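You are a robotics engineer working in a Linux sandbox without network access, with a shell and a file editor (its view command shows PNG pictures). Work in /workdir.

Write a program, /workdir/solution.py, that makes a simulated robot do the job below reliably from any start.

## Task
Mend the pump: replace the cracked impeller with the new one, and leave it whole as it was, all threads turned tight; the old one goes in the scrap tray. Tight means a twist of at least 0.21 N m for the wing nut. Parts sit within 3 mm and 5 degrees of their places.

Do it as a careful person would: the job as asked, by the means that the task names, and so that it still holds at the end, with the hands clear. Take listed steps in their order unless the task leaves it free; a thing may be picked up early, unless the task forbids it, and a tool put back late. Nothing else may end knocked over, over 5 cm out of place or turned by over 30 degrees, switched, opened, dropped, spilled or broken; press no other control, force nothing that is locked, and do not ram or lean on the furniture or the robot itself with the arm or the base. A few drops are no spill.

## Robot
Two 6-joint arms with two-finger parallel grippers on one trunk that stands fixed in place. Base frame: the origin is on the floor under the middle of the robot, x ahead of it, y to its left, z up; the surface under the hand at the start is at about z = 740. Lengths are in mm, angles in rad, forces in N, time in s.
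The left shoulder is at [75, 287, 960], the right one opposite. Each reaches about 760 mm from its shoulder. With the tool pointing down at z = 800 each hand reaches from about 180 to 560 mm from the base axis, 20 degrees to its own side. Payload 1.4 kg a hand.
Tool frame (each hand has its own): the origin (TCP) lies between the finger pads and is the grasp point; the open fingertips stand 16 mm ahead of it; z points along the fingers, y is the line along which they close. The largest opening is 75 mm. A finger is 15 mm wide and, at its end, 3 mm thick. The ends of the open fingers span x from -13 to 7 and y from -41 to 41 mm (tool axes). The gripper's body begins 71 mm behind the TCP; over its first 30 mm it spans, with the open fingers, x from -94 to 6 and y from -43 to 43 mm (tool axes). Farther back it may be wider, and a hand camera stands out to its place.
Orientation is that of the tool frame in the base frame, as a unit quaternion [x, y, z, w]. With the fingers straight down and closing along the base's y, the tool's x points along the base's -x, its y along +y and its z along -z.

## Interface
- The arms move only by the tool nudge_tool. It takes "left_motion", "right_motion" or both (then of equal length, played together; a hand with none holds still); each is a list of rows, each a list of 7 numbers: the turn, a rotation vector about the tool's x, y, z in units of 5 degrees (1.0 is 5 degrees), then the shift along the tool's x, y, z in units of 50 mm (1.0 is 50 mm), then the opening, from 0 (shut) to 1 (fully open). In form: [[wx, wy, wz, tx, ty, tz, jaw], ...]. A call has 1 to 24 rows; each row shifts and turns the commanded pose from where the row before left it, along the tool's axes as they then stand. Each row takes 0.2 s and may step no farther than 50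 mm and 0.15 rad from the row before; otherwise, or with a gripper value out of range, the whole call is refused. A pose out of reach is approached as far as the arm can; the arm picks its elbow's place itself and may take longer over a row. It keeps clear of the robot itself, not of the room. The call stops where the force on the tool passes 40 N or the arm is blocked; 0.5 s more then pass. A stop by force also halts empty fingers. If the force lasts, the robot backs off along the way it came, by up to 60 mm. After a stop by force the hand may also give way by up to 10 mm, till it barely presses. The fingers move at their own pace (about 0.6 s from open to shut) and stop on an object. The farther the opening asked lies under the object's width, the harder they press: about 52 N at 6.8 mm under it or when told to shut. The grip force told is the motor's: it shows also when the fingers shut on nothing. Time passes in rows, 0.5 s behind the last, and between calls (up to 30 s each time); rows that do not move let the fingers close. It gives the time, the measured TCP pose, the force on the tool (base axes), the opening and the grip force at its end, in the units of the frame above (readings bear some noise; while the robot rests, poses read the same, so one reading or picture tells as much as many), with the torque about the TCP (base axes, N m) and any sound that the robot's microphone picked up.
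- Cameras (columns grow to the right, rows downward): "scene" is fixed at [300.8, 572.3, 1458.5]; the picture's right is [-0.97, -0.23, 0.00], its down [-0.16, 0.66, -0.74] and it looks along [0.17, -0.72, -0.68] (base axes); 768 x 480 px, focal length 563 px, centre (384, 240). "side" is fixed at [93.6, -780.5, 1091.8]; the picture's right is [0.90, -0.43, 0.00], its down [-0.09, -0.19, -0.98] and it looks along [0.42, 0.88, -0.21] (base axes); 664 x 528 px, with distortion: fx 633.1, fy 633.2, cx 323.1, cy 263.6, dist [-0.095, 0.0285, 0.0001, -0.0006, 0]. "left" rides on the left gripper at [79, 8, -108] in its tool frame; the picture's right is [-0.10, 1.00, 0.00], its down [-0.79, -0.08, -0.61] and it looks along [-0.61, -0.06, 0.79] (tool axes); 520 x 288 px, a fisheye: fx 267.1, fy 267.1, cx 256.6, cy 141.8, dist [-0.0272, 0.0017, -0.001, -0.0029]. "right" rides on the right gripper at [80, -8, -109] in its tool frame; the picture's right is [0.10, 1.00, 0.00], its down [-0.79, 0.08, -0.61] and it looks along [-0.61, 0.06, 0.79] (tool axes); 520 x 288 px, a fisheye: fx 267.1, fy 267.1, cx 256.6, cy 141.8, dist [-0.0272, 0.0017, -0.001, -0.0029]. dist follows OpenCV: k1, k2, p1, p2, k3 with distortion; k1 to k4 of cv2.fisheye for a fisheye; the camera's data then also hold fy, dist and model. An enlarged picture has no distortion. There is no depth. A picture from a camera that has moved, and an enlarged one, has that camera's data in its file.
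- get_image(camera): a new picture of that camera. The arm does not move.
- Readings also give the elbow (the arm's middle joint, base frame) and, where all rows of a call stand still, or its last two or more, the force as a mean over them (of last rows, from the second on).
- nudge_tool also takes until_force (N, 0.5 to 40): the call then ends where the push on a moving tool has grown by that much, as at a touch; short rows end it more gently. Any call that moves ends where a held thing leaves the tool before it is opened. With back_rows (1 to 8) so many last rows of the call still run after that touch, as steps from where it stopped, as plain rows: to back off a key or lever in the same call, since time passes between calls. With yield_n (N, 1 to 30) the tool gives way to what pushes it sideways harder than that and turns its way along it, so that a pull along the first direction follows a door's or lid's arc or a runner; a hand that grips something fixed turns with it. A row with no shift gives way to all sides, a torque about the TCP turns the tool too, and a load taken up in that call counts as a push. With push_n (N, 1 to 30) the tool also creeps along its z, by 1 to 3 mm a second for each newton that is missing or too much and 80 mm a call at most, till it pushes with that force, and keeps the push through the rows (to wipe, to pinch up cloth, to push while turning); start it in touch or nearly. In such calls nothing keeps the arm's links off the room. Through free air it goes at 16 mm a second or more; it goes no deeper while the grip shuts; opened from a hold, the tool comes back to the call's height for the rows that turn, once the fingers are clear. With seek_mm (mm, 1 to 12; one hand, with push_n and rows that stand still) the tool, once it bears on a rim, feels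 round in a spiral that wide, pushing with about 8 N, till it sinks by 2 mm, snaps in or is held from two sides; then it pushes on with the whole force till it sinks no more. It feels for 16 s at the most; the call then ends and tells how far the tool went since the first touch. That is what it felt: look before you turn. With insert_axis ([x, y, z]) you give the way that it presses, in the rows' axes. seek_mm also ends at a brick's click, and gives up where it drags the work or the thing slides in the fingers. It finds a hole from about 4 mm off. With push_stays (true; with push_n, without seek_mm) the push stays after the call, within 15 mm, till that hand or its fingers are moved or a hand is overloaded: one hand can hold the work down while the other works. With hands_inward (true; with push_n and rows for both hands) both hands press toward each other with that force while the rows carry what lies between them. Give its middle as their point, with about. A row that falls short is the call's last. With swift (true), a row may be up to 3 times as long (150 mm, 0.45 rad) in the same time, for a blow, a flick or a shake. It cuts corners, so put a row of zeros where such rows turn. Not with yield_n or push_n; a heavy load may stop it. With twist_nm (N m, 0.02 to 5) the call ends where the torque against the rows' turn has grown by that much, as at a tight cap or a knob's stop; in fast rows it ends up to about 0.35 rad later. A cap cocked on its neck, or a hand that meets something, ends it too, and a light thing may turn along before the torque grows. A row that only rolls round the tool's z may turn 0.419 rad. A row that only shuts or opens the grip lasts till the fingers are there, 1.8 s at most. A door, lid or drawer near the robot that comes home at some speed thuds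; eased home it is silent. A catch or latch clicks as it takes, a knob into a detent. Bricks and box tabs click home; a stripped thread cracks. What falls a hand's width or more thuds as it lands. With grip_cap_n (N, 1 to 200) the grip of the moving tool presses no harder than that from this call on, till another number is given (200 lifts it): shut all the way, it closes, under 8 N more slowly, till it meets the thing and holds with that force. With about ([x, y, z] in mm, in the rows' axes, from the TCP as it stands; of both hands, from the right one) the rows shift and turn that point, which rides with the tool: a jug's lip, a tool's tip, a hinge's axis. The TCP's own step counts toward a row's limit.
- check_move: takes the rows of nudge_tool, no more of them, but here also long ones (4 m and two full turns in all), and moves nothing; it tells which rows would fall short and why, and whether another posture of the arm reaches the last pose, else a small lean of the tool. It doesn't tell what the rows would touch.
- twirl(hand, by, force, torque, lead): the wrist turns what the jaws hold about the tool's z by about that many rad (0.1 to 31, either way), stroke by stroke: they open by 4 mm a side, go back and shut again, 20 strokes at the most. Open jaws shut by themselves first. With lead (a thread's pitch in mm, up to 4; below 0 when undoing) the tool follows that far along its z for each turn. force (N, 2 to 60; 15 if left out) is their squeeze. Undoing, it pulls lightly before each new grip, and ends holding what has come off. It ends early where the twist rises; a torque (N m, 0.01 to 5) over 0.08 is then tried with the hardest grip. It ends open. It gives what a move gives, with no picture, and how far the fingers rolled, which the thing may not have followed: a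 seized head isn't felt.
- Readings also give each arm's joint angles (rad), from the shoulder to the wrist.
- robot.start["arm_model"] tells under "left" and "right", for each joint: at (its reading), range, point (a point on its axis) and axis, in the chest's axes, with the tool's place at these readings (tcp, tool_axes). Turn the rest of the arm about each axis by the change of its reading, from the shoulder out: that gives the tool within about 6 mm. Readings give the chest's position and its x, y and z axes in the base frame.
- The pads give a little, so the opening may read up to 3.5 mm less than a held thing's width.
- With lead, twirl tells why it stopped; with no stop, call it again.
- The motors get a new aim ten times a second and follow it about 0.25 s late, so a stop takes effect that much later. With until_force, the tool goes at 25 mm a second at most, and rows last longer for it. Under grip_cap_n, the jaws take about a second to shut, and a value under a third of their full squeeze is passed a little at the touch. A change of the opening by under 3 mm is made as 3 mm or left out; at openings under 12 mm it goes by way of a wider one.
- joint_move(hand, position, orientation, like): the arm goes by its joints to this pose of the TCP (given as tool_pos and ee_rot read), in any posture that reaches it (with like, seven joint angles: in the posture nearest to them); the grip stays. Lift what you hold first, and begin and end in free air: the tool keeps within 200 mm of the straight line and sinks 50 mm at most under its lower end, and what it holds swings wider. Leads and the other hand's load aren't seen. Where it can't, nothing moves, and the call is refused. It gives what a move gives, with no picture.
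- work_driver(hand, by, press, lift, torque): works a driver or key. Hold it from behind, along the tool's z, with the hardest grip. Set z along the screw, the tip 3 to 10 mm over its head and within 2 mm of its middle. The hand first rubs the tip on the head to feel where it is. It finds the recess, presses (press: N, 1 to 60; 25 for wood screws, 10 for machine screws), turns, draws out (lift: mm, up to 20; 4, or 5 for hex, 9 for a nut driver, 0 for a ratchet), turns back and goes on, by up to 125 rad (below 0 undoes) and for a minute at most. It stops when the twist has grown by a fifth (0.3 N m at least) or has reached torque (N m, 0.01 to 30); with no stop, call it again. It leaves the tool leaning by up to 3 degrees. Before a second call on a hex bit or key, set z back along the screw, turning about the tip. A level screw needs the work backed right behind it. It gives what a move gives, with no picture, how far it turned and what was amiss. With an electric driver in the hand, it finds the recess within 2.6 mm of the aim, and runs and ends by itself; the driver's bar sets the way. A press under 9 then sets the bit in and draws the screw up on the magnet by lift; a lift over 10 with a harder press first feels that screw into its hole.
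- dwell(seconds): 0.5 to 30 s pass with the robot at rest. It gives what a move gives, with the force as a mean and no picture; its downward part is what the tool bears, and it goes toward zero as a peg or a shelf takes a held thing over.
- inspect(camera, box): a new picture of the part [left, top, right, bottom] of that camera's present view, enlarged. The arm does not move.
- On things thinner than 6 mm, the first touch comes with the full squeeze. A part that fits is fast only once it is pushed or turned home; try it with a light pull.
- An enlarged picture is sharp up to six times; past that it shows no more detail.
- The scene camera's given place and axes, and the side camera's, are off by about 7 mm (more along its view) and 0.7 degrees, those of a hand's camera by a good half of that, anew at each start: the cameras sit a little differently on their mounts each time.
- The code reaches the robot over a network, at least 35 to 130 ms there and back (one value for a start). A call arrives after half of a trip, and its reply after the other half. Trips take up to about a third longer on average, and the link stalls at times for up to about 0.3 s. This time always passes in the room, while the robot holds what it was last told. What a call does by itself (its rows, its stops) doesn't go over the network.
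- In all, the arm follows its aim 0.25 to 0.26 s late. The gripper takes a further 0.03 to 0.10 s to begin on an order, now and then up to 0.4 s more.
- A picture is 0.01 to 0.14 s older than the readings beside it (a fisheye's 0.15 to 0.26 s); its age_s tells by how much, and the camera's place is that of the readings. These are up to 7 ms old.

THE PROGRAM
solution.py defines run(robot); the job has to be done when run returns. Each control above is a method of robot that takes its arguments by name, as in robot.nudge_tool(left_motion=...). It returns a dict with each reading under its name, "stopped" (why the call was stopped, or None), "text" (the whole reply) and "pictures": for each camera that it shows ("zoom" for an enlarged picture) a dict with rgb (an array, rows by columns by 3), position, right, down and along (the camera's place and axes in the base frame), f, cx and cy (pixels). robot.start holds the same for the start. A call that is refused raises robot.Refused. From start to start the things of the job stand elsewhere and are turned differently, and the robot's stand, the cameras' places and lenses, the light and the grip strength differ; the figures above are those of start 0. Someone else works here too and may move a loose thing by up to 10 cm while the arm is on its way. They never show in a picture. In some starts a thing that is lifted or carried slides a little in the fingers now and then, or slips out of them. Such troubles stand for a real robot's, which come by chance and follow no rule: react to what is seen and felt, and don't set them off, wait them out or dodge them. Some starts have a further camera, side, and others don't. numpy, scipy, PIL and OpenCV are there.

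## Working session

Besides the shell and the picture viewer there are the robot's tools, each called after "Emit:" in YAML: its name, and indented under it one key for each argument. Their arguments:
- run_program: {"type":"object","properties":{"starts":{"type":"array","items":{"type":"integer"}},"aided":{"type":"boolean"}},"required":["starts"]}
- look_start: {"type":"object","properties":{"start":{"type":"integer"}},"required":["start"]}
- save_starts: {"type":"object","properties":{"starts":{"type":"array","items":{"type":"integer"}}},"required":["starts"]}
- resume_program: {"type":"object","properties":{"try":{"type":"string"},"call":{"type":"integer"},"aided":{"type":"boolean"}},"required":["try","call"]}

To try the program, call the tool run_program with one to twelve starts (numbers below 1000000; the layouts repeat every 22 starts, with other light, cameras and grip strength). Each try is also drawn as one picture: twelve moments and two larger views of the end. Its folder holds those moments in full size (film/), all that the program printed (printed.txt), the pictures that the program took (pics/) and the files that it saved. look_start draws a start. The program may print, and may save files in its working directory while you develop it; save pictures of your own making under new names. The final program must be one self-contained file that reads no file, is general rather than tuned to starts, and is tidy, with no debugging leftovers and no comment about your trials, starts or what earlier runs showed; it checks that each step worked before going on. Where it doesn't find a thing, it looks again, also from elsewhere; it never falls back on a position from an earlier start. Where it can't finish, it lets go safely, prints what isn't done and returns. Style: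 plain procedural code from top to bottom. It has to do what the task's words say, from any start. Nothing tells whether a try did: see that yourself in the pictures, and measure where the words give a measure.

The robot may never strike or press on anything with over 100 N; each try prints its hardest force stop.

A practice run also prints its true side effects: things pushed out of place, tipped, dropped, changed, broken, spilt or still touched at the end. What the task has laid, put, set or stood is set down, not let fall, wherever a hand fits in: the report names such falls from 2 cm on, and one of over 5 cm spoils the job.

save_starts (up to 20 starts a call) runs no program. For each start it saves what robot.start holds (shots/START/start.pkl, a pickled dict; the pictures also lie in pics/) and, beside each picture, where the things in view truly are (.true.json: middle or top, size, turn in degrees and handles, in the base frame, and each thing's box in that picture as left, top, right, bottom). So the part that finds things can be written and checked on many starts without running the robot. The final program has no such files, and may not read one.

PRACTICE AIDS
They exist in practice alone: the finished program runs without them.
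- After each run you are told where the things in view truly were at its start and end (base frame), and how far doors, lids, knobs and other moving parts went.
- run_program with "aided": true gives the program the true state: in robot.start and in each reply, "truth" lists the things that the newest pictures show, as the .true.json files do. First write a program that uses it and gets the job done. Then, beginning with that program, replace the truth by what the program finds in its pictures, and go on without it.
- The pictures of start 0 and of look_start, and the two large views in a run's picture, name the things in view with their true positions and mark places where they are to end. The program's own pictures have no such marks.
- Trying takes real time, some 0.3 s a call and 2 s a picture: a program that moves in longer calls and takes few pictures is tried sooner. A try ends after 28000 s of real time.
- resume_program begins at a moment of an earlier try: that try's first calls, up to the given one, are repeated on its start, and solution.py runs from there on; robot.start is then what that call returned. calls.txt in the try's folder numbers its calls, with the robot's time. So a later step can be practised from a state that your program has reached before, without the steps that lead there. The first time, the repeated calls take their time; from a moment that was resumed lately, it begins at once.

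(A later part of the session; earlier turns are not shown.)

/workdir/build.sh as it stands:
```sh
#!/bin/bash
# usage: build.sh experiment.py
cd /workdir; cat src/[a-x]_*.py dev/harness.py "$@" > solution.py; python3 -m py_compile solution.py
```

```bash
cd /workdir; cat src/g_handle.py src/h_find.py
```

```text
# ---------------------------------------------------------------- handling

GENTLE = 6  # N: a squeeze that leaves the bore of a rubber part round enough for its shaft


def grip_point(name):
    return np.array([0, 0, PARTS[name]['grip_at']])


def pinch(hand, name):
    """Shut the fingers on a part and check that it is between them."""
    narrow, wide = PARTS[name]['gaps']
    jaws(hand, 0, 1, grip_cap_n=200)
    if not narrow < ARM[hand]['gap'] < wide:
        jaws(hand, 0, 4)
    if not narrow < ARM[hand]['gap'] < wide:
        raise Trouble('the fingers did not close on the %s' % name)


def hold(hand, name):
    """Note that a pinched part now goes with the hand."""
    grasp = inv(tool_pose(hand)) @ PLACE.pop(name)
    grasp[1, 3] -= apply(grasp, grip_point(name))[1]
    ARM[hand].update(holds=name, grasp=grasp, squash=0.0, load=PARTS[name]['weight'])


def let_go(hand):
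    """Ease off, open the fingers and lift the hand clear of the part."""
    arm = ARM[hand]
    arm['load'] = 0.0
    play(hand, [aim_for(hand, arm['q'])] * 3)
    jaws(hand, opening_for(release(hand)), 1)
    move(hand, at(z=40) @ tool_pose(hand), stride=12)


def reach_for(hand, name, grip):
    """Bring the open fingers round a part, with looks at it from ever closer by."""
    make_way(hand)
    travel(hand, at(z=55) @ PLACE[name] @ grip, opening_for(name))
    for height in (24, 10):
        if not (spot(hand, name) if standing(name) or seated(name) else spot(hand, name, (3, 3, 3, 0.05, 0.05, 0.08))):
            raise Trouble('the %s is not where it was' % name)
        move(hand, at(z=height) @ PLACE[name] @ grip, stride=8)
    for _ in range(5):
        move(hand, PLACE[name] @ grip, stride=4)
        if abs(offset(PLACE[name] @ grip, tool_pose(hand))[:3]).max() < 1.7:
            break


def carry_to(hand, pose, stride=25.0):
    move(hand, pose @ inv(ARM[hand]['grasp']), stride=stride)


def bear_to(hand, poses, press=0.0):
    """Lead the held part through poses at which it may be in touch with something."""
    return follow(hand, [pose @ inv(ARM[hand]['grasp']) for pose in poses], press=press)


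def height_of(hand):
    return held_pose(hand)[2, 3]


def set_down(hand, pose):
    """Lower the held part till it stands at pose, and let go of it."""
    carry_to(hand, at(z=14) @ pose, 10)
    bear_to(hand, line(held_pose(hand), at(z=-7) @ pose, 4))
    if height_of(hand) > pose[2, 3] + 4:
        bear_to(hand, [at(z=-2) @ pose], 3)
    if height_of(hand) > pose[2, 3] + 5:
        raise Trouble('something is in the way of the %s' % ARM[hand]['holds'])
    let_go(hand)


def push_on(hand, seat, most):
    """Push the held part down as far as it goes, with a slight wiggle and no more force than it takes."""
    part = PARTS[ARM[hand]['holds']]
    force = 2
    while force <= most:
        before = height_of(hand)
        below = raised(seat, before - 4)
        wiggle = [at(np.cos(a), np.sin(a)) @ below @ at(yaw=part['wiggle'] * np.sin(a)) for a in np.arange(6) * np.pi / 3]
        if bear_to(hand, (wiggle if before > part['meets'] - 4 and force < 12 else []) + [below], force):
            return
        went = before - height_of(hand)
        if went < 3 and height_of(hand) < seat[2, 3] - 0.15 * force:
            most = min(most, force + 4 * (force < 26))
        force += 4 if went < 3 else -2 if went > 10 and force > 2 else 0
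    bear_to(hand, [raised(seat, height_of(hand) + 0.25 * most - 2)] * 2, 1)


def miss_of(hand, meeting):
    """How far the held part is off its shaft or studs, seen from above. While it rests on them its height is known."""
    foot, eye = held_pose(hand)[:3, 3], (tool_pose(hand) @ ARM[hand]['mount'])[:3, 3]
    if abs(foot[2] - meeting[2, 3]) < 2.5:
        foot = foot + (foot - eye) * np.clip(meeting[2, 3] - foot[2], -1, 1.5) / (foot[2] - eye[2])
    return foot[:2] - meeting[:2, 3]


def enter(hand, seat):
    """Put the held part on its shaft or studs: touch down, see how far off it is, and touch down nearer."""
    arm, name = ARM[hand], ARM[hand]['holds']
    part = PARTS[name]
    meeting, rubber = raised(seat, part['meets']), len(part['squashes']) > 0
    travel(hand, at(z=28) @ meeting @ inv(arm['grasp']))
    if rubber:
        jaws(hand, 0, 5, grip_cap_n=GENTLE)
    if not examine(hand):
        raise Trouble('the %s does not sit in the fingers as it should' % name)
    carry_to(hand, at(z=18) @ meeting, 5)
    shift = np.zeros(2)
    for aside in [(0, 0)] * 5 + [*ring(1.5, 0, count=6)[:, :2]] + [(0, 0)] * 3:
        carry_to(hand, at(z=9) @ meeting, 5)
        bear_to(hand, [at(*(shift + aside), z) @ meeting for z in np.linspace(7, -7, 7)])
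        if not examine(hand):
            raise Trouble('the %s does not sit in the fingers as it should' % name)
        miss = miss_of(hand, meeting) - aside
        if np.linalg.norm(miss) < 2.2 or height_of(hand) < meeting[2, 3] - 4:
            push_on(hand, at(*aside) @ seat, 6)
            if rubber and height_of(hand) < meeting[2, 3] - 3:
                jaws(hand, 0, 3, grip_cap_n=200)
                push_on(hand, at(*aside) @ seat, part['push'])
            if height_of(hand) < meeting[2, 3] - 5:
                return
        shift -= 0.8 * miss
    raise Trouble('the %s does not go on' % name)


def pull_off(hand):
    """Draw the held part straight up off its shaft or studs, with no more force than it takes. Tells whether it came."""
    part = PARTS[ARM[hand]['holds']]
    seat = at(*part['seat'][:3, 3], yaw_of(held_pose(hand)))
    force = 2
    while height_of(hand) < part['meets'] + 2 + 0.3 * force:
        before = height_of(hand)
        if force > part['pull'] or bear_to(hand, [raised(seat, before + rise) for rise in (3, 6)], -force):
            bear_to(hand, [raised(seat, height_of(hand) - 0.25 * force)] * 2)
            return False
        went = height_of(hand) - before
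        force += 3 if went < 3 else -2 if went > 8 and force > 2 else 0
    return True


# ---------------------------------------------------------------- finding

CELL = 3.0
GRID = np.mgrid[-450:451:CELL, -450:451:CELL].transpose(1, 2, 0)
AROUND = ((0, 0), (-110, 0), (110, 0), (0, 210), (0, -210), (-110, 210), (-110, -210), (110, 210), (110, -210))


def ground(places):
    """The height of what a thing would rest on at these places: the mat, the pump's base plate or the tray's floor."""
    heights = np.where((abs(places) < (65, 85)).all(-1), PLATE, MAT)
    if 'tray' in PLACE:
        inside = (abs((places - PLACE['tray'][:2, 3]) @ PLACE['tray'][:2, :2]) < (48, 58)).all(-1)
        heights = np.where(inside, MAT + 4, heights)
    return heights


def hull_of(cells):
    filled = np.uint8(cells)
    if cells.any():
        cv2.fillConvexPoly(filled, cv2.convexHull(cv2.findNonZero(filled)), 1)
    return filled > 0


def plan_view(picture, others):
    """Cell by cell, where a picture shows the bare mat, and where it shows something unknown on the board."""
    heights = ground(GRID) if others else np.full(GRID.shape[:2], MAT)
    points = np.dstack([GRID, heights + 0.5])
    eye = picture['pose'][:3, 3]
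    pixels, shown = in_view(picture, apply(inv(picture['pose']), points))
    shown &= np.linalg.norm(points - eye, axis=2) < 2.2 * (eye[2] - MAT)
    shown[shown] = ~hidden([*others, *picture['hand']], eye, points[shown])
    smooth = shown & (cv2.remap(contrast(picture), pixels.astype(np.float32), None, cv2.INTER_LINEAR) < 0.3)
    plain = ndimage.binary_erosion(smooth & (heights == MAT) & (abs(warmth(picture, pixels)) < 0.6))
    patches, _ = ndimage.label(plain)
    bare = plain & (patches == np.bincount(patches[plain], minlength=1).argmax())
    clear = bare | ndimage.binary_erosion(smooth & (heights > MAT), iterations=2)
    steps = ndimage.morphological_gradient(heights, 3) > 0
    return bare, ndimage.binary_erosion(shown & hull_of(bare | (heights > MAT)), iterations=2) & ~ndimage.binary_dilation(clear) & ~steps


def islands(picture, part, others):
    """The places where a picture shows something about as large as a part on the mat, the clearest first."""
    unknown = plan_view(picture, others)[1].astype(np.float32)
    inner, outer = (cv2.GaussianBlur(unknown, (0, 0), width * part['radius'] / CELL) for width in (0.5, 1.2))
    excess = inner - 0.8 * outer
    peaks = (excess == cv2.dilate(excess, np.ones((9, 9)))) & (excess > 0.1)
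    eye = picture['pose'][:3, 3]
    return (GRID[peaks] + (eye[:2] - GRID[peaks]) * 0.35 * part['height'] / (eye[2] - MAT))[np.argsort(-excess[peaks])][:4]


def recognise(picture, part, poses, slack, others, doubt=1):
    """The best fit of a part within about slack of one of the poses, however turned, and the share of its edges found."""
    rough, fine = np.diag([slack, slack, 2, 0.01, 0.01, 0.17]), np.diag([3, 3, 1, 0.005, 0.005, 0.05]) * doubt
    starts = [hunt(picture, part['solids'], bump(pose, np.radians([0, 0, 0, 0, 0, yaw])), rough, others)
              for pose in poses for yaw in range(0, part['symmetry'], 30)]
    return max((fit([picture], part['solids'], start, fine, others, (6, 4, 3, 3))[:2] for start in starts), key=lambda found: found[1])


def clues(picture, part, others, last):
    """Points near which a picture shows edges that nothing known accounts for: the clearest and those near the last place first."""
    eye, points = picture['pose'][:3, 3], np.dstack([GRID, ground(GRID) + 1])
    pixels, shown = in_view(picture, apply(inv(picture['pose']), points))
    shown[shown] = ~hidden(picture['hand'], eye, points[shown], -3)
    weights = 1.0 * (shown & ndimage.binary_erosion(hull_of(JOB['bare']), iterations=3))
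    weights[shown] = np.where(hidden(others, eye, points[shown]), 0.4, weights[shown])
    strange = np.float32(np.clip((contrast(picture) - 0.15) / 0.25, 0, 1) * ~known_edges(picture, others).any(0))
    strange = cv2.remap(cv2.GaussianBlur(strange, (0, 0), 1.5), pixels.astype(np.float32), None, cv2.INTER_LINEAR)
    heat = cv2.GaussianBlur(strange * weights, (0, 0), 0.5 * part['radius'] / CELL)
    peaks = (heat == ndimage.maximum_filter(heat, int(1.4 * part['radius'] / CELL))) & (heat > 0.03)
    found = []
    for foot, clearness in zip(points[peaks], heat[peaks]):
        sight = np.linspace(foot, eye, 80, endpoint=False)
        point = sight[np.argmin(hidden(others, eye, sight, -0.3 * part['radius']) | (sight[:, 2] < foot[2] + 0.3 * part['radius']))]
        found.append((clearness / (1 + ((point[:2] - last) ** 2).sum() / 130 ** 2), point))
    return [point for _, point in sorted(found, key=lambda clue: -clue[0])[:6]]


def merit_of(picture, solids, pose, others, spacing):
    """Grows with the edges of solids at pose that a picture bears out, and falls with those that it doesn't."""
    _, pixels, normals = model_edges(picture, solids, pose, [*others, *picture['hand']], spacing)
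    if len(pixels) < 12:
        return 0.0
    distances, weights = nearest_edges(picture, pixels, normals, 3)
    return (weights * (abs(distances) < 1.2) - 0.3) @ balance(normals)


def recognise_anyhow(picture, part, point, others):
    """The merits and poses of fits of a part that stands, leans or lies near a point."""
    camera, radius, middle = picture['pose'], part['radius'], at(z=part['height'] / 2)
    solids, sight = placed(part['solids'], inv(middle)), camera[:3, 3] - point
    scale = 28 * np.linalg.norm(sight) / radius / picture['f']
    small = sketch(picture, others, scale)
    steps = radius * np.mgrid[-1:1.01:0.08, -1:1.01:0.08].reshape(2, -1).T @ np.c_[camera[:3, :2].T, np.zeros((2, 3))]
    rotations = [at(yaw=yaw)[:3, :3] for yaw in range(0, part['symmetry'], 10)]
    rotations += [rotation for rotation in Rotation.random(14 * part['symmetry'], random_state=0).as_matrix() if tilt_of(rotation) < part['topples']]
    corners, starts = edge_points(solids, 1), []
    for rotation in rotations:
        sunk = max(ground(point[:2]) - point[2] - (corners @ rotation[2]).min(), 0)
        pose = frame(rotation, point + sight * sunk / sight[2])
        edges = model_edges(small, solids, pose, picture['hand'], 4)
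        if len(edges[0]) > 12:
            marks = (scores(small, edges, point, steps) - 0.1) @ balance(edges[2])
            starts.append((marks.max(), bump(pose, steps[marks.argmax()])))
    spread, fits = np.kron(np.eye(2), camera[:3, :3]) * [0.06 * radius, 0.06 * radius, 10, 0.12, 0.12, 0.12], []
    for _, pose in sorted(starts, key=lambda start: -start[0])[:30]:
        pose = fit([small], solids, hunt(small, solids, pose, spread, others, 300), spread, others, (3, 3, 2))[0]
        pose = fit([picture], solids, pose, spread, others)[0]
        fits.append((merit_of(picture, solids, pose, others, 2 / scale), pose @ inv(middle)))
    return fits


def lookout(hand, place):
    """A picture from where the hand's camera sees a place on the mat well clear of the fingers."""
    ahead = at(*shoulder(hand), 965, heading_to(hand, at(*place)))
    distance = np.linalg.norm(place - shoulder(hand))
    out = np.clip(distance - 110, 230, 410)
    make_way(hand)
    travel(hand, ahead @ at(out) @ pointing(0, np.clip(np.degrees(np.arctan2(distance - out + 100, 300)) - 19, -10, 30)), 75)
    return snap(hand)


def anchor(pose):
    """Move the pump's frame to where the pump was seen."""
    shift = at(*pose[:2, 3], 0, wrap(yaw_of(pose), 180))
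    JOB['stand'] = JOB['stand'] @ shift
    JOB['bare'] = np.zeros(GRID.shape[:2], bool)
    for name in PLACE:
        if not on_pump(name):
            PLACE[name] = inv(shift) @ PLACE[name]


def find_pump(hand):
    """Look for the pump till the hand has its bearings from it."""
    pump = dict(solids=placed(BODY + part_shapes(['cover'] if seated('cover') else []), at(z=-MAT)), radius=95, height=100, symmetry=180)
    for place in AROUND:
        picture = lookout(hand, np.array(place))
        fits = [recognise(picture, pump, [at(*island, MAT)], 26, [], 6) for island in [(0, 0), *islands(picture, pump, [])]]
        pose, share = max(fits, key=lambda found: found[1])
        if share > 0.38:
            if 'bare' not in JOB or ARM[hand]['sightings'] and np.linalg.norm(offset(pose, at(z=MAT))[[0, 1, 5]] * [1, 1, 100]) > 8:
                before = JOB['stand']
                anchor(pose)
                pose = inv(JOB['stand']) @ before @ pose
            pose = at(*pose[:3, 3]) @ at(yaw=wrap(yaw_of(pose), 180))
            if bearings([aim_picture(picture), zoom(hand, apply(pose, [0, 0, 55]), 110)], 8, pose @ at(z=-MAT)):
                return
    raise Trouble('the pump is nowhere to be seen')


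def grounded(picture, name, pose):
    """A pose, slid along the line of sight till the part rests on the ground if it is that near it, and upright if it all but is."""
    pose = at(*pose[:3, 3], yaw_of(pose)) if tilt_of(pose) < 4 else pose
    points = apply(pose, edge_points(PARTS[name]['solids'], 1))
    sight = picture['pose'][:3, 3] - pose[:3, 3]
    over = points[:, 2].min() - ground(points[points[:, 2] < points[:, 2].min() + 1, :2].mean(0))
    return at(*(-sight * over / sight[2])) @ pose if abs(over) < 7 else pose


def plausible(picture, name, pose):
    """Whether a part at pose would rest on something and be clear of all else, and the picture shows its colour there."""
    part, others = PARTS[name], all_but(name)
    middles = apply(pose, [body['middle'] for body in part['solids'] if body['filled']])
    pixels, shown = in_view(picture, apply(inv(picture['pose']), middles))
    shown &= ~hidden([*others, *picture['hand']], picture['pose'][:3, 3], middles)
    apart = all(np.linalg.norm(offset(pose, there)[:3]) > 0.9 * min(part['radius'], PARTS[other]['radius'])
                for other, there in PLACE.items() if other not in (name, 'tray'))
    points = apply(pose, edge_points(part['solids'], 3))
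    rests = clearance(points, others) < 11 and points[:, 2].min() > MAT - 11
    return apart and rests and shown.mean() > 0.4 and part['warmth'][0] < np.median(warmth(picture, pixels[shown])) < part['warmth'][1]


def scan(hand, place, names):
    """Look over the mat round a place: note where it is bare, and where those of the named parts are that are missing."""
    picture = lookout(hand, place)
    bearings([picture], 4)
    for name in names:
        part = PARTS[name]
        for island in [] if name in PLACE else islands(picture, part, all_but(name)):
            close = zoom(hand, [*island, MAT + part['height'] / 2], 1.4 * part['radius'] + 20)
            pose, share = recognise(close, part, [at(*island, ground(island))], 0.25 * part['radius'] + 2, all_but(name))
            if share > part.get('sure', SURE) and plausible(close, name, pose):
                PLACE[name] = grounded(close, name, pose)
                break
    JOB['bare'] |= plan_view(picture, all_but())[0]
    return picture


def comb(picture, name, last):
    """Search all that a hand's picture shows for a loose part, however it lies, and note its place if it is there."""
    part, others, best = PARTS[name], all_but(name), 6.5
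    for point in clues(picture, part, others, last):
        close = zoom(picture['of'], point, 1.9 * part['radius'] + 14)
        for merit, pose in recognise_anyhow(close, part, point, others):
            if merit > best and tilt_of(pose) < part['topples'] + 3 and plausible(close, name, pose):
                best, PLACE[name] = merit, grounded(close, name, pose)
        if best > 13:
            break


def find_on_pump(hand, name):
    """Tells whether a part is on its shaft or studs, and notes how it sits there."""
    part = PARTS[name]
    poses = [at(z=rise) @ part['seat'] for rise in part['stops']]
    pose, share = recognise(look(hand, name, poses[len(poses) // 2]), part, poses, 1.5, all_but(name))
    if share > SURE:
        PLACE[name] = pose
    return share > SURE


def find(name):
    """Look for a part from ever more places round where it was last seen."""
    last = PLACE.pop(name, np.eye(4))[:2, 3]
    for step in AROUND:
        place = np.clip(last + step, (-130, -330), (130, 330))
        hand = nearest_hand(place)
        picture = scan(hand, place, ['tray'])
        if name != 'tray':
            comb(picture, name, last)
            if on_pump(name) or name not in PLACE and np.hypot(*place) < 100:
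                find_on_pump(hand, name)
        if name in PLACE:
            return
    raise Trouble('the %s is nowhere to be seen' % name)


def survey():
    """Take bearings with both hands, map the mat and find the new impeller and the tray."""
    for hand in HANDS:
        find_pump(hand)
        own_side = JOB['stand'][:2, :2].T @ [0, SIDE[hand] * 200]
        for place in (np.zeros(2), own_side):
            scan(hand, place, ['tray', 'new impeller'])
    for name in ('tray', 'new impeller'):
        if name not in PLACE:
            find(name)
```

```bash
cd /workdir; cat src/i_job.py; cat dev/harness.py; cat dev/common_x.py dev/x_short.py
```

```text
# ---------------------------------------------------------------- moving parts about


def stance(hand):
    """The held part's pose on the mat with the tool heading along x: upright, or as nearly so as the hand can lean."""
    grip = inv(ARM[hand]['grasp'])
    pose = at(yaw=-yaw_of(grip))
    along = (pose @ grip)[:3, 2]
    lean = np.arctan2(along[0], -along[2])
    pose = frame(turn([0, lean - np.clip(lean, -0.63, 0.7), 0])) @ pose
    return at(z=MAT - apply(pose, edge_points(PARTS[ARM[hand]['holds']]['solids'], 1))[:, 2].min()) @ pose


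def parking(hand, helper=None):
    """A pose on the bare mat for the held part, within easy reach of the hand and of the helper, if any."""
    name, grip, stood = ARM[hand]['holds'], inv(ARM[hand]['grasp']), stance(hand)
    radius, obstacles = PARTS[name]['radius'], all_but(name)
    places, margins = GRID[::5, ::5], ndimage.distance_transform_edt(JOB['bare'])[::5, ::5] * CELL - radius
    for other, pose in PLACE.items():
        margins = np.minimum(margins, np.linalg.norm(places - pose[:2, 3], axis=2) - PARTS[other]['radius'] - radius - 20)
    costs = np.linalg.norm(places - held_pose(hand)[:2, 3], axis=2) + 0.5 * np.linalg.norm(places - shoulder(hand), axis=2) - 6 * np.minimum(margins, 15)
    places = places[margins > -4][np.argsort(costs[margins > -4])]
    for helpers, swing, wanted, place in product(([helper], []) if helper else ([],), (0, 60, -60, 120, -120), (0.15, 0.06, 0.0), places):
        pose = at(*place, 0, heading_to(hand, at(*place)) + swing) @ stood
        tools = [(hand, pose @ grip)] + [(one, at(*place, MAT) @ grip_on(name, heading_to(one, pose), 15)) for one in helpers]
        if all(ease(one, tool, name, obstacles) > wanted for one, tool in tools):
            return pose
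    raise Trouble('there is no free place for the %s' % name)


def park(hand, helper=None):
    """Set the held part down on the mat. One that is held aslant tips on to its foot as the fingers open."""
    name, pose = ARM[hand]['holds'], parking(hand, helper)
    travel(hand, at(z=30) @ pose @ inv(ARM[hand]['grasp']))
    examine(hand)
    JOB['bare'] &= np.linalg.norm(GRID - pose[:2, 3], axis=2) > 10
    set_down(hand, at(*pose[:2, 3], 0, yaw_of(pose @ inv(ARM[hand]['grasp']))) @ stance(hand))
    if not standing(name):
        PLACE[name] = at(*PLACE[name][:2, 3], MAT, yaw_of(PLACE[name]))
    if not spot(hand, name):
        raise Trouble('the %s does not stand where it was put' % name)


def pick_up(name, hand, grip):
    """Take a part, off its shaft or studs if it is on them. Gives the hand."""
    reach_for(hand, name, grip)
    engaged = on_pump(name) and tilt_of(PLACE[name]) < 12
    pinch(hand, name)
    hold(hand, name)
    if engaged and not pull_off(hand):
        raise Trouble('the %s does not come off' % name)
    return hand


def put_aside(name, helper=None):
    """Take a part as it lies and stand it on the mat."""
    way = best_way(name, [PLACE[name]]) or rescue_way(name)
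    if way is None:
        raise Trouble('the %s is out of reach' % name)
    park(pick_up(name, *way), helper)


def fetch(name, targets):
    """Pick up a part so that it can be brought to one of the targets; where no hand can do both, by way of the mat."""
    for _ in range(3):
        way = best_way(name, targets)
        if way:
            return pick_up(name, *way)
        put_aside(name, nearest_hand(targets[0][:3, 3]))
    raise Trouble('the %s cannot be brought where it belongs' % name)


# ---------------------------------------------------------------- the wing nuts

PITCH = 1.0
TWIST = 0.35  # N m as the motors read it: well over what is asked, whatever their friction adds
ON_STUD = (0.7, 0.7, 1.5, 0.01, 0.01, 0.08)


def at_nut(hand, name, angle):
    """The tool's pose on a nut at its present height, turned by angle from the arm's own heading."""
    seat = PARTS[name]['seat']
    return raised(seat, PLACE[name][2, 3]) @ grip_on(name, heading_to(hand, seat) + angle, 13)


def angle_at(hand, name, pose):
    return wrap(yaw_of(pose) - heading_to(hand, PARTS[name]['seat']))


def come_to_nut(name):
    """Bring the open fingers round a nut on its stud. Gives the hand."""
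    hand = nearest_hand(PARTS[name]['seat'][:3, 3])
    make_way(hand)
    travel(hand, at(z=45) @ at_nut(hand, name, 0), opening_for(name))
    if not find_on_pump(hand, name):
        raise Trouble('the %s is not on its stud' % name)
    for height in (22, 8, 0):
        move(hand, at(z=height) @ at_nut(hand, name, 0), stride=8)
    return hand


def turn_to(hand, name, angle, press=0.0):
    """Turn the tool round a nut's stud, briskly if it has far to go."""
    start = angle_at(hand, name, tool_pose(hand))
    count = int(max(np.ceil(abs(angle - start) / 23), 2))
    follow(hand, [at_nut(hand, name, step) for step in np.linspace(start, angle, count + 1)[1:]], press=press, swift=count > 2)


def regrip(hand, name, way, behind=0):
    """Take a nut by its wing tips for a stroke (way 1 undoes it, -1 does it up); a grip from behind bears more twist."""
    jaws(hand, opening_for(name), 1)
    for again in range(3):
        angle = wrap(angle_at(hand, name, PLACE[name]) + way * 10, 180) - way * (10 + behind)
        if again and abs(angle - angle_at(hand, name, tool_pose(hand))) < 3:
            break
        turn_to(hand, name, angle)
        if not spot(hand, name, ON_STUD) and not find_on_pump(hand, name):
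            raise Trouble('the %s is not on its stud' % name)
    for _ in range(3):
        if np.linalg.norm(offset(at_nut(hand, name, angle), tool_pose(hand))[:3]) > 2.5:
            move(hand, at_nut(hand, name, angle), stride=4)
    pinch(hand, name)
    return angle


def stroke(hand, name, angle, end, press=0.0):
    """Turn the pinched nut from angle to end."""
    PLACE[name] = bump(PLACE[name], np.r_[0, 0, PITCH * (end - angle) / 360, 0, 0, np.radians(end - angle)])
    turn_to(hand, name, end, press)
    return end


def unscrew(name):
    """Undo a nut and lift it off. Gives the hand that holds it."""
    hand = come_to_nut(name)
    free_at = PARTS[name]['seat'][2, 3] + PARTS[name]['rests_at']
    for count in range(24):
        angle = regrip(hand, name, 1, 0 if count else 6)
        if not count:
            angle = stroke(hand, name, angle, min(angle + 25, 90))
        elif PLACE[name][2, 3] > free_at - 0.4 or count > 14:
            angle = stroke(hand, name, angle, 0)
            hold(hand, name)
            before = held_pose(hand)
            if pull_off(hand):
                return hand
            PLACE[release(hand)] = before
        stroke(hand, name, angle, 90)
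    raise Trouble('the %s does not come off' % name)


def tighten(hand, name, angle):
    """Turn the pinched nut on in small steps, feeling the twist. Tells whether it is tight before the stroke ends."""
    arm = ARM[hand]
    gap, twists = arm['gap'], [0.0, 0.0]
    while angle > -92 and np.mean(twists[-2:]) < TWIST and abs(arm['gap'] - gap) < 1.3 and twists[-1] > max(twists) - 0.15:
        angle = stroke(hand, name, angle, max(angle - (12 if max(twists[-2:]) < 0.12 else 3), -92))
        twists.append(arm['torque'][2] + np.cross(tool_pose(hand)[:3, 3] - PLACE[name][:3, 3], arm['force'])[2] / 1000)
    play(hand, [aim_for(hand, arm['q'])] * 2)
    return np.mean(twists[-2:]) >= TWIST


def do_up(name):
    """Run a nut down its stud and turn it tight."""
    hand, seat, tight = come_to_nut(name), PARTS[name]['seat'][2, 3], False
    for _ in range(28):
        near = PLACE[name][2, 3] < seat + 1.1
        angle = regrip(hand, name, -1, 7 if near else 0)
        if near or PLACE[name][2, 3] < seat + 1.1:
            tight = tighten(hand, name, angle)
        else:
            stroke(hand, name, angle, -90, 3 if PLACE[name][2, 3] > seat + PARTS[name]['rests_at'] - 0.8 else 0)
        if tight:
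            break
    jaws(hand, opening_for(name), 1)
    turn_to(hand, name, 0)
    move(hand, at(z=25) @ tool_pose(hand), stride=12)
    if not (tight and find_on_pump(hand, name) and seated(name, 2)):
        raise Trouble('the %s is not tight on the cover' % name)


# ---------------------------------------------------------------- the job


def take_off(name):
    """Take a nut or the cover off the pump and stand it on the mat."""
    if name in NUTS and on_pump(name):
        park(unscrew(name))
    elif not standing(name):
        put_aside(name)


def in_tray(name):
    x, y, z = apply(inv(PLACE['tray']) @ PLACE[name], [0, 0, PARTS[name]['height'] / 2])
    return abs(x) < 32 and abs(y) < 42 and z < 38


def scrap(name):
    """Stand a part in the tray."""
    if not in_tray(name):
        hand = fetch(name, [PLACE['tray'] @ at(z=4, yaw=yaw) for yaw in range(0, 360, 30)])
        target = best_target(hand, [PLACE['tray'] @ at(z=4, yaw=yaw) for yaw in range(0, 360, 30)])
        turned = inv(PLACE['tray']) @ target
        travel(hand, at(z=60) @ target @ inv(ARM[hand]['grasp']))
        if not spot(hand, 'tray'):
            raise Trouble('the tray is not where it was')
        examine(hand)
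        set_down(hand, PLACE['tray'] @ turned)
        if not (spot(hand, name) and spot(hand, 'tray') and in_tray(name)):
            raise Trouble('the %s is not in the tray' % name)


def is_on(name):
    """Whether a part is as far down on its shaft or studs as it goes without being turned."""
    return on_pump(name) and PLACE[name][2, 3] < PARTS[name]['seat'][2, 3] + PARTS[name]['rests_at'] + 1.8 and tilt_of(PLACE[name]) < 6


def put_on(name):
    """Put a part on its shaft or studs."""
    if not is_on(name):
        seat = PARTS[name]['seat']
        seats = [seat @ at(yaw=yaw) for yaw in range(0, 360, 20)] if name in NUTS else alike(name, seat)
        hand = fetch(name, seats)
        seat = best_target(hand, seats)
        enter(hand, seat)
        let_go(hand)
        PLACE[name] = at(z=PARTS[name]['rests_at']) @ seat
        if not (spot(hand, name, (1, 1, 3, 0.02, 0.02, 0.05)) and is_on(name)):
            raise Trouble('the %s has not gone home' % name)


def screw_on(name):
    put_on(name)
    do_up(name)


def free_hands():
    """Set down or leave in place whatever is held, and take the open hands up."""
    for hand in HANDS:
        arm = ARM[hand]
        if arm['holds'] and not over_seat(arm['holds'], held_pose(hand), -4):
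            try:
                park(hand)
            except Trouble as trouble:
                print(trouble)
        if arm['holds']:
            let_go(hand)
        elif tool_pose(hand)[2, 3] < 900:
            play(hand, [aim_for(hand, arm['q'])] * 2)
            jaws(hand, max(arm['gap'], 45), 1)
            move(hand, at(z=40) @ tool_pose(hand), stride=12)


def attempt(step, name):
    """Do a step; after a mishap, free the hands, see how things stand and try again."""
    for count in range(6):
        try:
            if count:
                free_hands()
                if count > 1:
                    survey()
                for sought in ['tray'] * (step is scrap) + [name]:
                    find(sought)
            return step(name)
        except (Trouble, JOB['robot'].Refused) as trouble:
            print('Mishap: %s.' % trouble)
    raise Trouble('too many mishaps with the %s' % name)


STEPS = [(take_off, 'left nut', 'take off the left nut'), (take_off, 'right nut', 'take off the right nut'),
         (take_off, 'cover', 'lift off the cover'), (scrap, 'old impeller', 'put the old impeller in the tray'),
         (put_on, 'new impeller', 'fit the new impeller'), (put_on, 'cover', 'put the cover back'),
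         (screw_on, 'left nut', 'tighten the left nut'), (screw_on, 'right nut', 'tighten the right nut')]


def run(robot):
    set_up(robot)
    PLACE.clear()
    PLACE.update({name: PARTS[name]['seat'] for name in (*NUTS, 'cover', 'old impeller')})
    done = 0
    try:
        for hand in HANDS:
            calibrate(hand)
        survey()
        for step, name, _ in STEPS:
            attempt(step, name)
            done += 1
    except Exception as trouble:
        print('Stopped: %s. Not done: %s.' % (trouble, ', '.join(words for _, _, words in STEPS[done:])))
    try:
        free_hands()
        for hand in HANDS:
            rest(hand)
    except (Trouble, robot.Refused) as trouble:
        print('The hands could not be taken back: %s.' % trouble)

# ======== dev harness
import pickle, os, sys, time, builtins
np.set_printoptions(precision=2, suppress=True, linewidth=220)
DEV = dict(n=0, log=[], out=None, truth={}, t0=time.time())
def say(*a):
    if DEV['out'] is None: DEV['out'] = open('log.txt', 'w')
    builtins.print(f"#{DEV['n']}|{time.time()-DEV['t0']:.0f}s", *[round(float(x), 2) if isinstance(x, (float, np.floating)) else x for x in a], file=DEV['out'], flush=True)
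def deg(x): return np.r_[x[:3], np.degrees(x[3:])]
def desc(T):
    return f"{T[:3,3].round(1)} yaw {yaw_of(T):.1f} tilt {min(tilt_of(T),180-tilt_of(T)):.1f}"
def take_truth(r):
    for t in r.get('truth') or []:
        if 'centre' in t or 'name' in t:
            key = t['name']
            DEV['truth'].setdefault(key, [])
    if r.get('truth'):
        DEV['last'] = r['truth']
class Spy:
    def __init__(self, robot):
        self.robot = robot; self.start = robot.start; self.Refused = robot.Refused; take_truth(robot.start)
    def __getattr__(self, name):
        def call(**k):
            r = getattr(self.robot, name)(**k); DEV['n'] += 1; DEV['reply'] = r; take_truth(r)
            if name not in ('get_image', 'inspect', 'check_move'):
                hs = [h for h in HANDS if h + '_motion' in k] or [k.get('hand', 'right')]; h = hs[0]
                extra = [l for l in r['text'].split('\n') if l and not l.startswith(('time:', 'left_', 'right_', 'chest', 'left joints', 'right joints', 'stops so far'))]
                if DEV.get('verbose') or extra:
                    say('  ', name, h, len(k.get(h + '_motion', [])), {a: b for a, b in k.items() if 'motion' not in a} or '', 't', r['time'], r[h + '_tool_pos'], 'F', r[h + '_contact_force'], 'T', r[h + '_wrist_torque'], 'gap', r[h + '_finger_gap'], r[h + '_grip_force'], [e[:150] for e in extra] or '')
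            return r
        return call
def keep(picture, tag=''):
    os.makedirs('k', exist_ok=True)
    p = {a: b for a, b in picture.items() if a != 'maps' and not isinstance(a, tuple)}
    p['rgb'] = cv2.imencode('.png', p['rgb'])[1]
    p.update(tag=tag, truth=DEV.get('last'), mount=ARM[p['of']]['mount'] if p.get('of') in ARM else None, place=dict(PLACE), stand=JOB['stand'], holds=ARM[p['of']]['holds'] if p.get('of') in ARM else None, grasp=ARM[p['of']].get('grasp') if p.get('of') in ARM else None)
    pickle.dump(p, open(f"k/{DEV['n']:04d}_{tag}.pkl", 'wb')); return picture
def checkpoint(name):
    st = dict(ARM=ARM, JOB={a: b for a, b in JOB.items() if a != 'robot'}, PLACE=PLACE, n=DEV['n'], start={a: b for a, b in JOB['robot'].start.items()})
    pickle.dump(st, open(f'cp_{name}.pkl', 'wb')); say('checkpoint', name)
def restore(robot, path):
    st = pickle.load(open('/workdir/runs/' + path, 'rb'))
    ARM.update(st['ARM']); JOB.update(st['JOB']); PLACE.update(st['PLACE']); DEV['n'] = st['n']
    for h in HANDS: ARM[h].setdefault('load', 0.0); ARM[h].setdefault('trim', np.zeros(6))
    spy = Spy(robot); spy.start = st['start']; JOB['robot'] = spy; return spy
def truths(*names):
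    return [(t['name'], t.get('centre'), {a: b for a, b in t.items() if a not in ('name', 'centre', 'box', 'box_px')}) for t in DEV.get('last', []) if any(n in t['name'] for n in names)]
def state(hand, tag=''):
    a = ARM[hand]; say(tag, desc(tool_pose(hand)), 'F', a['force'], 'T', a['torque'], 'gap', a['gap'], a['grip'])
def tr(*n): say([(t[0], t[1], t[2].get('yaw'), t[2].get('tilt'), t[2].get('foot_top_z')) for t in truths(*n)])
def spied(name, after, before=None):
    inner = globals()[name]
    def outer(*a, **k):
        if before: before(*a, **k)
        try: r = inner(*a, **k)
        except Trouble as e:
            if not getattr(e, 'told', 0): e.told = 1; say('!!', name, e); [state(h) for h in HANDS if h in [x for x in a if isinstance(x, str)]]
            raise
        after(r, *a, **k); return r
    globals()[name] = outer
def true_of(name, pose):
    if not DEV.get('last'): return ''
    key = {'ld': 'cracked', 'ew': 'new', 'ov': 'cover', 'ef': 'nut', 'ig': 'nut', 'ra': 'tray'}[name[1:3]]
    for t in DEV['last']:
        if t['name'] == 'pump body' and 'centre' in t: DEV['pump'] = np.array(t['centre']) * [1, 1, 0]
    o = DEV.get('pump', np.zeros(3))
    c = [(np.array(t[1]) - o, t[2].get('yaw'), t[2].get('tilt'), t[2].get('foot_top_z')) for t in truths(key) if t[1]]
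    return ('true', min(c, key=lambda x: np.hypot(*(x[0] - pose[:3, 3])[:2]))) if c else ''
def _fit(r, pictures, solids, pose, *a, **k): DEV['fit'] = r
spied('fit', _fit)
spied('snap', lambda r, h, w=None: DEV.setdefault('snaps', []).append((DEV['n'], r)))
def flush_snaps():
    n = DEV['n']
    for DEV['n'], p in DEV.pop('snaps', []): keep(p, 'z' if p.get('model') != 'fisheye' else 'w')
    DEV['n'] = n
spied('bearings', lambda r, ps, doubt, *a: (say('bearings', r, doubt, DEV['fit'][1], deg(offset(DEV['fit'][0], at(z=SEAT)))), flush_snaps()))
def _match(r, p, s, pose, *a): DEV.setdefault('m', []).append((round(float(r[1]), 2), desc(r[0]), deg(offset(r[0], pose)).round(1)))
def _best(*a, end=''): m = DEV.pop('m', None) or [(0,)]; say(*a, len(m), *max(m, key=lambda x: x[0]), end)
spied('match', _match); spied('spot', lambda r, h, n, *a: _best('spot', n, r, end=true_of(n, PLACE[n])))
spied('examine', lambda r, h: _best('examine', r, ARM[h]['squash'], ARM[h]['gap'], end=true_of(ARM[h]['holds'], held_pose(h))))
spied('recognise', lambda r, p, part, poses, *a: (say('recognise r', part['radius'], poses[0][:2, 3].round(), r[1], desc(r[0])), flush_snaps()))
spied('plausible', lambda r, p, n, pose: say('plausible', n, r, np.median(warmth(p, project(p, apply(inv(p['pose']) @ pose, [b['middle'] for b in PARTS[n]['solids'] if b['filled']]))))))
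def _anyhow(r, p, part, point, *a):
    r = sorted(r, key=lambda f: -f[0]); say('anyhow', point.round(), *[(round(float(m), 1), desc(q)) for m, q in r[:1]]); flush_snaps()
spied('recognise_anyhow', _anyhow)
spied('comb', lambda r, p, n, last: say('== comb', n, n in PLACE and desc(PLACE[n]), n in PLACE and true_of(n, PLACE[n])))
spied('rescue_way', lambda r, n: say('== rescue', n, r and r[0], r and desc(r[1]), r and desc(PLACE[n] @ r[1])))
spied('carry_to', lambda r, h, pose, *a: say('carry err', offset(held_pose(h), pose)[:3].round(1), 'trim', ARM[h]['trim'][:3].round(1)))
spied('bear_to', lambda r, h, poses, press=0: say('bear', press, desc(held_pose(h)), 'F', ARM[h]['force'].round(), ARM[h]['gap']))
spied('miss_of', lambda r, *a: say('miss', r))
spied('pinch', lambda r, h, n: state(h, 'pinch ' + n) if 'nut' not in n or not on_pump(n) else 0)
spied('stroke', lambda r, h, n, y, e, *a: say('stroke', round(y), round(e), 'read', desc(tool_pose(h)), 'Tz', ARM[h]['torque'][2], 'F', ARM[h]['force'].round(), ARM[h]['gap'], ARM[h]['grip']))
spied('let_go', lambda r, h: state(h, 'let go'))
spied('travel', lambda r, h, goal, *a, **k: say('travel', h, desc(tool_pose(h)), 'err', offset(tool_pose(h), goal)[:3].round(1), ARM[h]['gap']))
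spied('best_way', lambda r, n, *a: say('way', n, r and r[0], r and desc(r[1])))
spied('parking', lambda r, h, *a: say('parking', a, desc(r)))
spied('anchor', lambda r, p: say('anchor', desc(JOB['stand'])))
spied('enter', lambda r, h, *a: say('== entered', desc(held_pose(h))))
spied('calibrate', lambda r, h: say('mount', h, deg(offset(ARM[h]['mount'], ARM[h]['told_mount']))))
spied('survey', lambda r: (say('== survey', [(n, desc(PLACE[n]), true_of(n, PLACE[n])) for n in ('tray', 'new impeller') if n in PLACE]), cv2.imwrite(f"bare{DEV['n']}.png", JOB['bare'] * np.uint8(255)), checkpoint(f"s{DEV['n']}")))
for _n in ('move', 'play', 'reach_for', 'regrip', 'come_to_nut', 'do_up', 'unscrew', 'park', 'fetch', 'set_down', 'find', 'find_pump', 'look'): spied(_n, lambda *a, **k: 0)
def _done(r, step, name): say('== done', step.__name__, name, 't', DEV['reply'].get('time')); checkpoint(f"{DEV['n']}")
spied('attempt', _done)
spied('free_hands', lambda r: 0, lambda: say('== free hands'))
def print(*a): say('== PRINT', *a); builtins.print(*a)
real_run = run
def run(robot):
    try: real_run(Spy(robot))
    except Exception:
        import traceback; say(traceback.format_exc()); raise
    finally: flush_snaps()
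    say('== end', DEV['reply'].get('time'))
class Abort(Exception): pass
_fh = free_hands
def free_hands():
    DEV['mishaps'] = DEV.get('mishaps', 0) + 1
    if DEV['mishaps'] == 4: raise Abort()
    _fh()
_find = find
def find(name):
    try: _find(name)
    except Trouble as e:
        if 'nowhere' in str(e): say('== PRINT', e); raise Abort()
        raise
_run = run
def run(robot):
    try: _run(robot)
    except Abort: say('== aborted')
```

```bash
cd /workdir; cp -r src bak/src_037; ./build.sh dev/common_x.py dev/x_short.py; wc -l solution.py; cat dev/lr.sh dev/lg.sh
```

```text
1767 solution.py
#!/bin/bash
W=${W:-190} /workdir/dev/lg.sh $1 "$2" | grep -E '==|!!|spot|pinch|examine|Traceback|Error|stopped|nudge' | sed -E "s/array//g; s/\[[^]]*\] \('true', \(\(/T(/; s/, \[[0-9., ]*\]\)\)//; s/ F \[.*gap/ gap/"
#!/bin/bash
# lg.sh run [from-regex]
sed -n "/${2:-.}/,\$p" /workdir/runs/$1/log.txt | grep -v 'bearings True 2.5 0.[5-9]' | sed 's/  */ /g; s/|[0-9]*s//; s/\[ /[/g; s/\. / /g; s/\.\]/]/g' | cut -c1-${W:-170}
```

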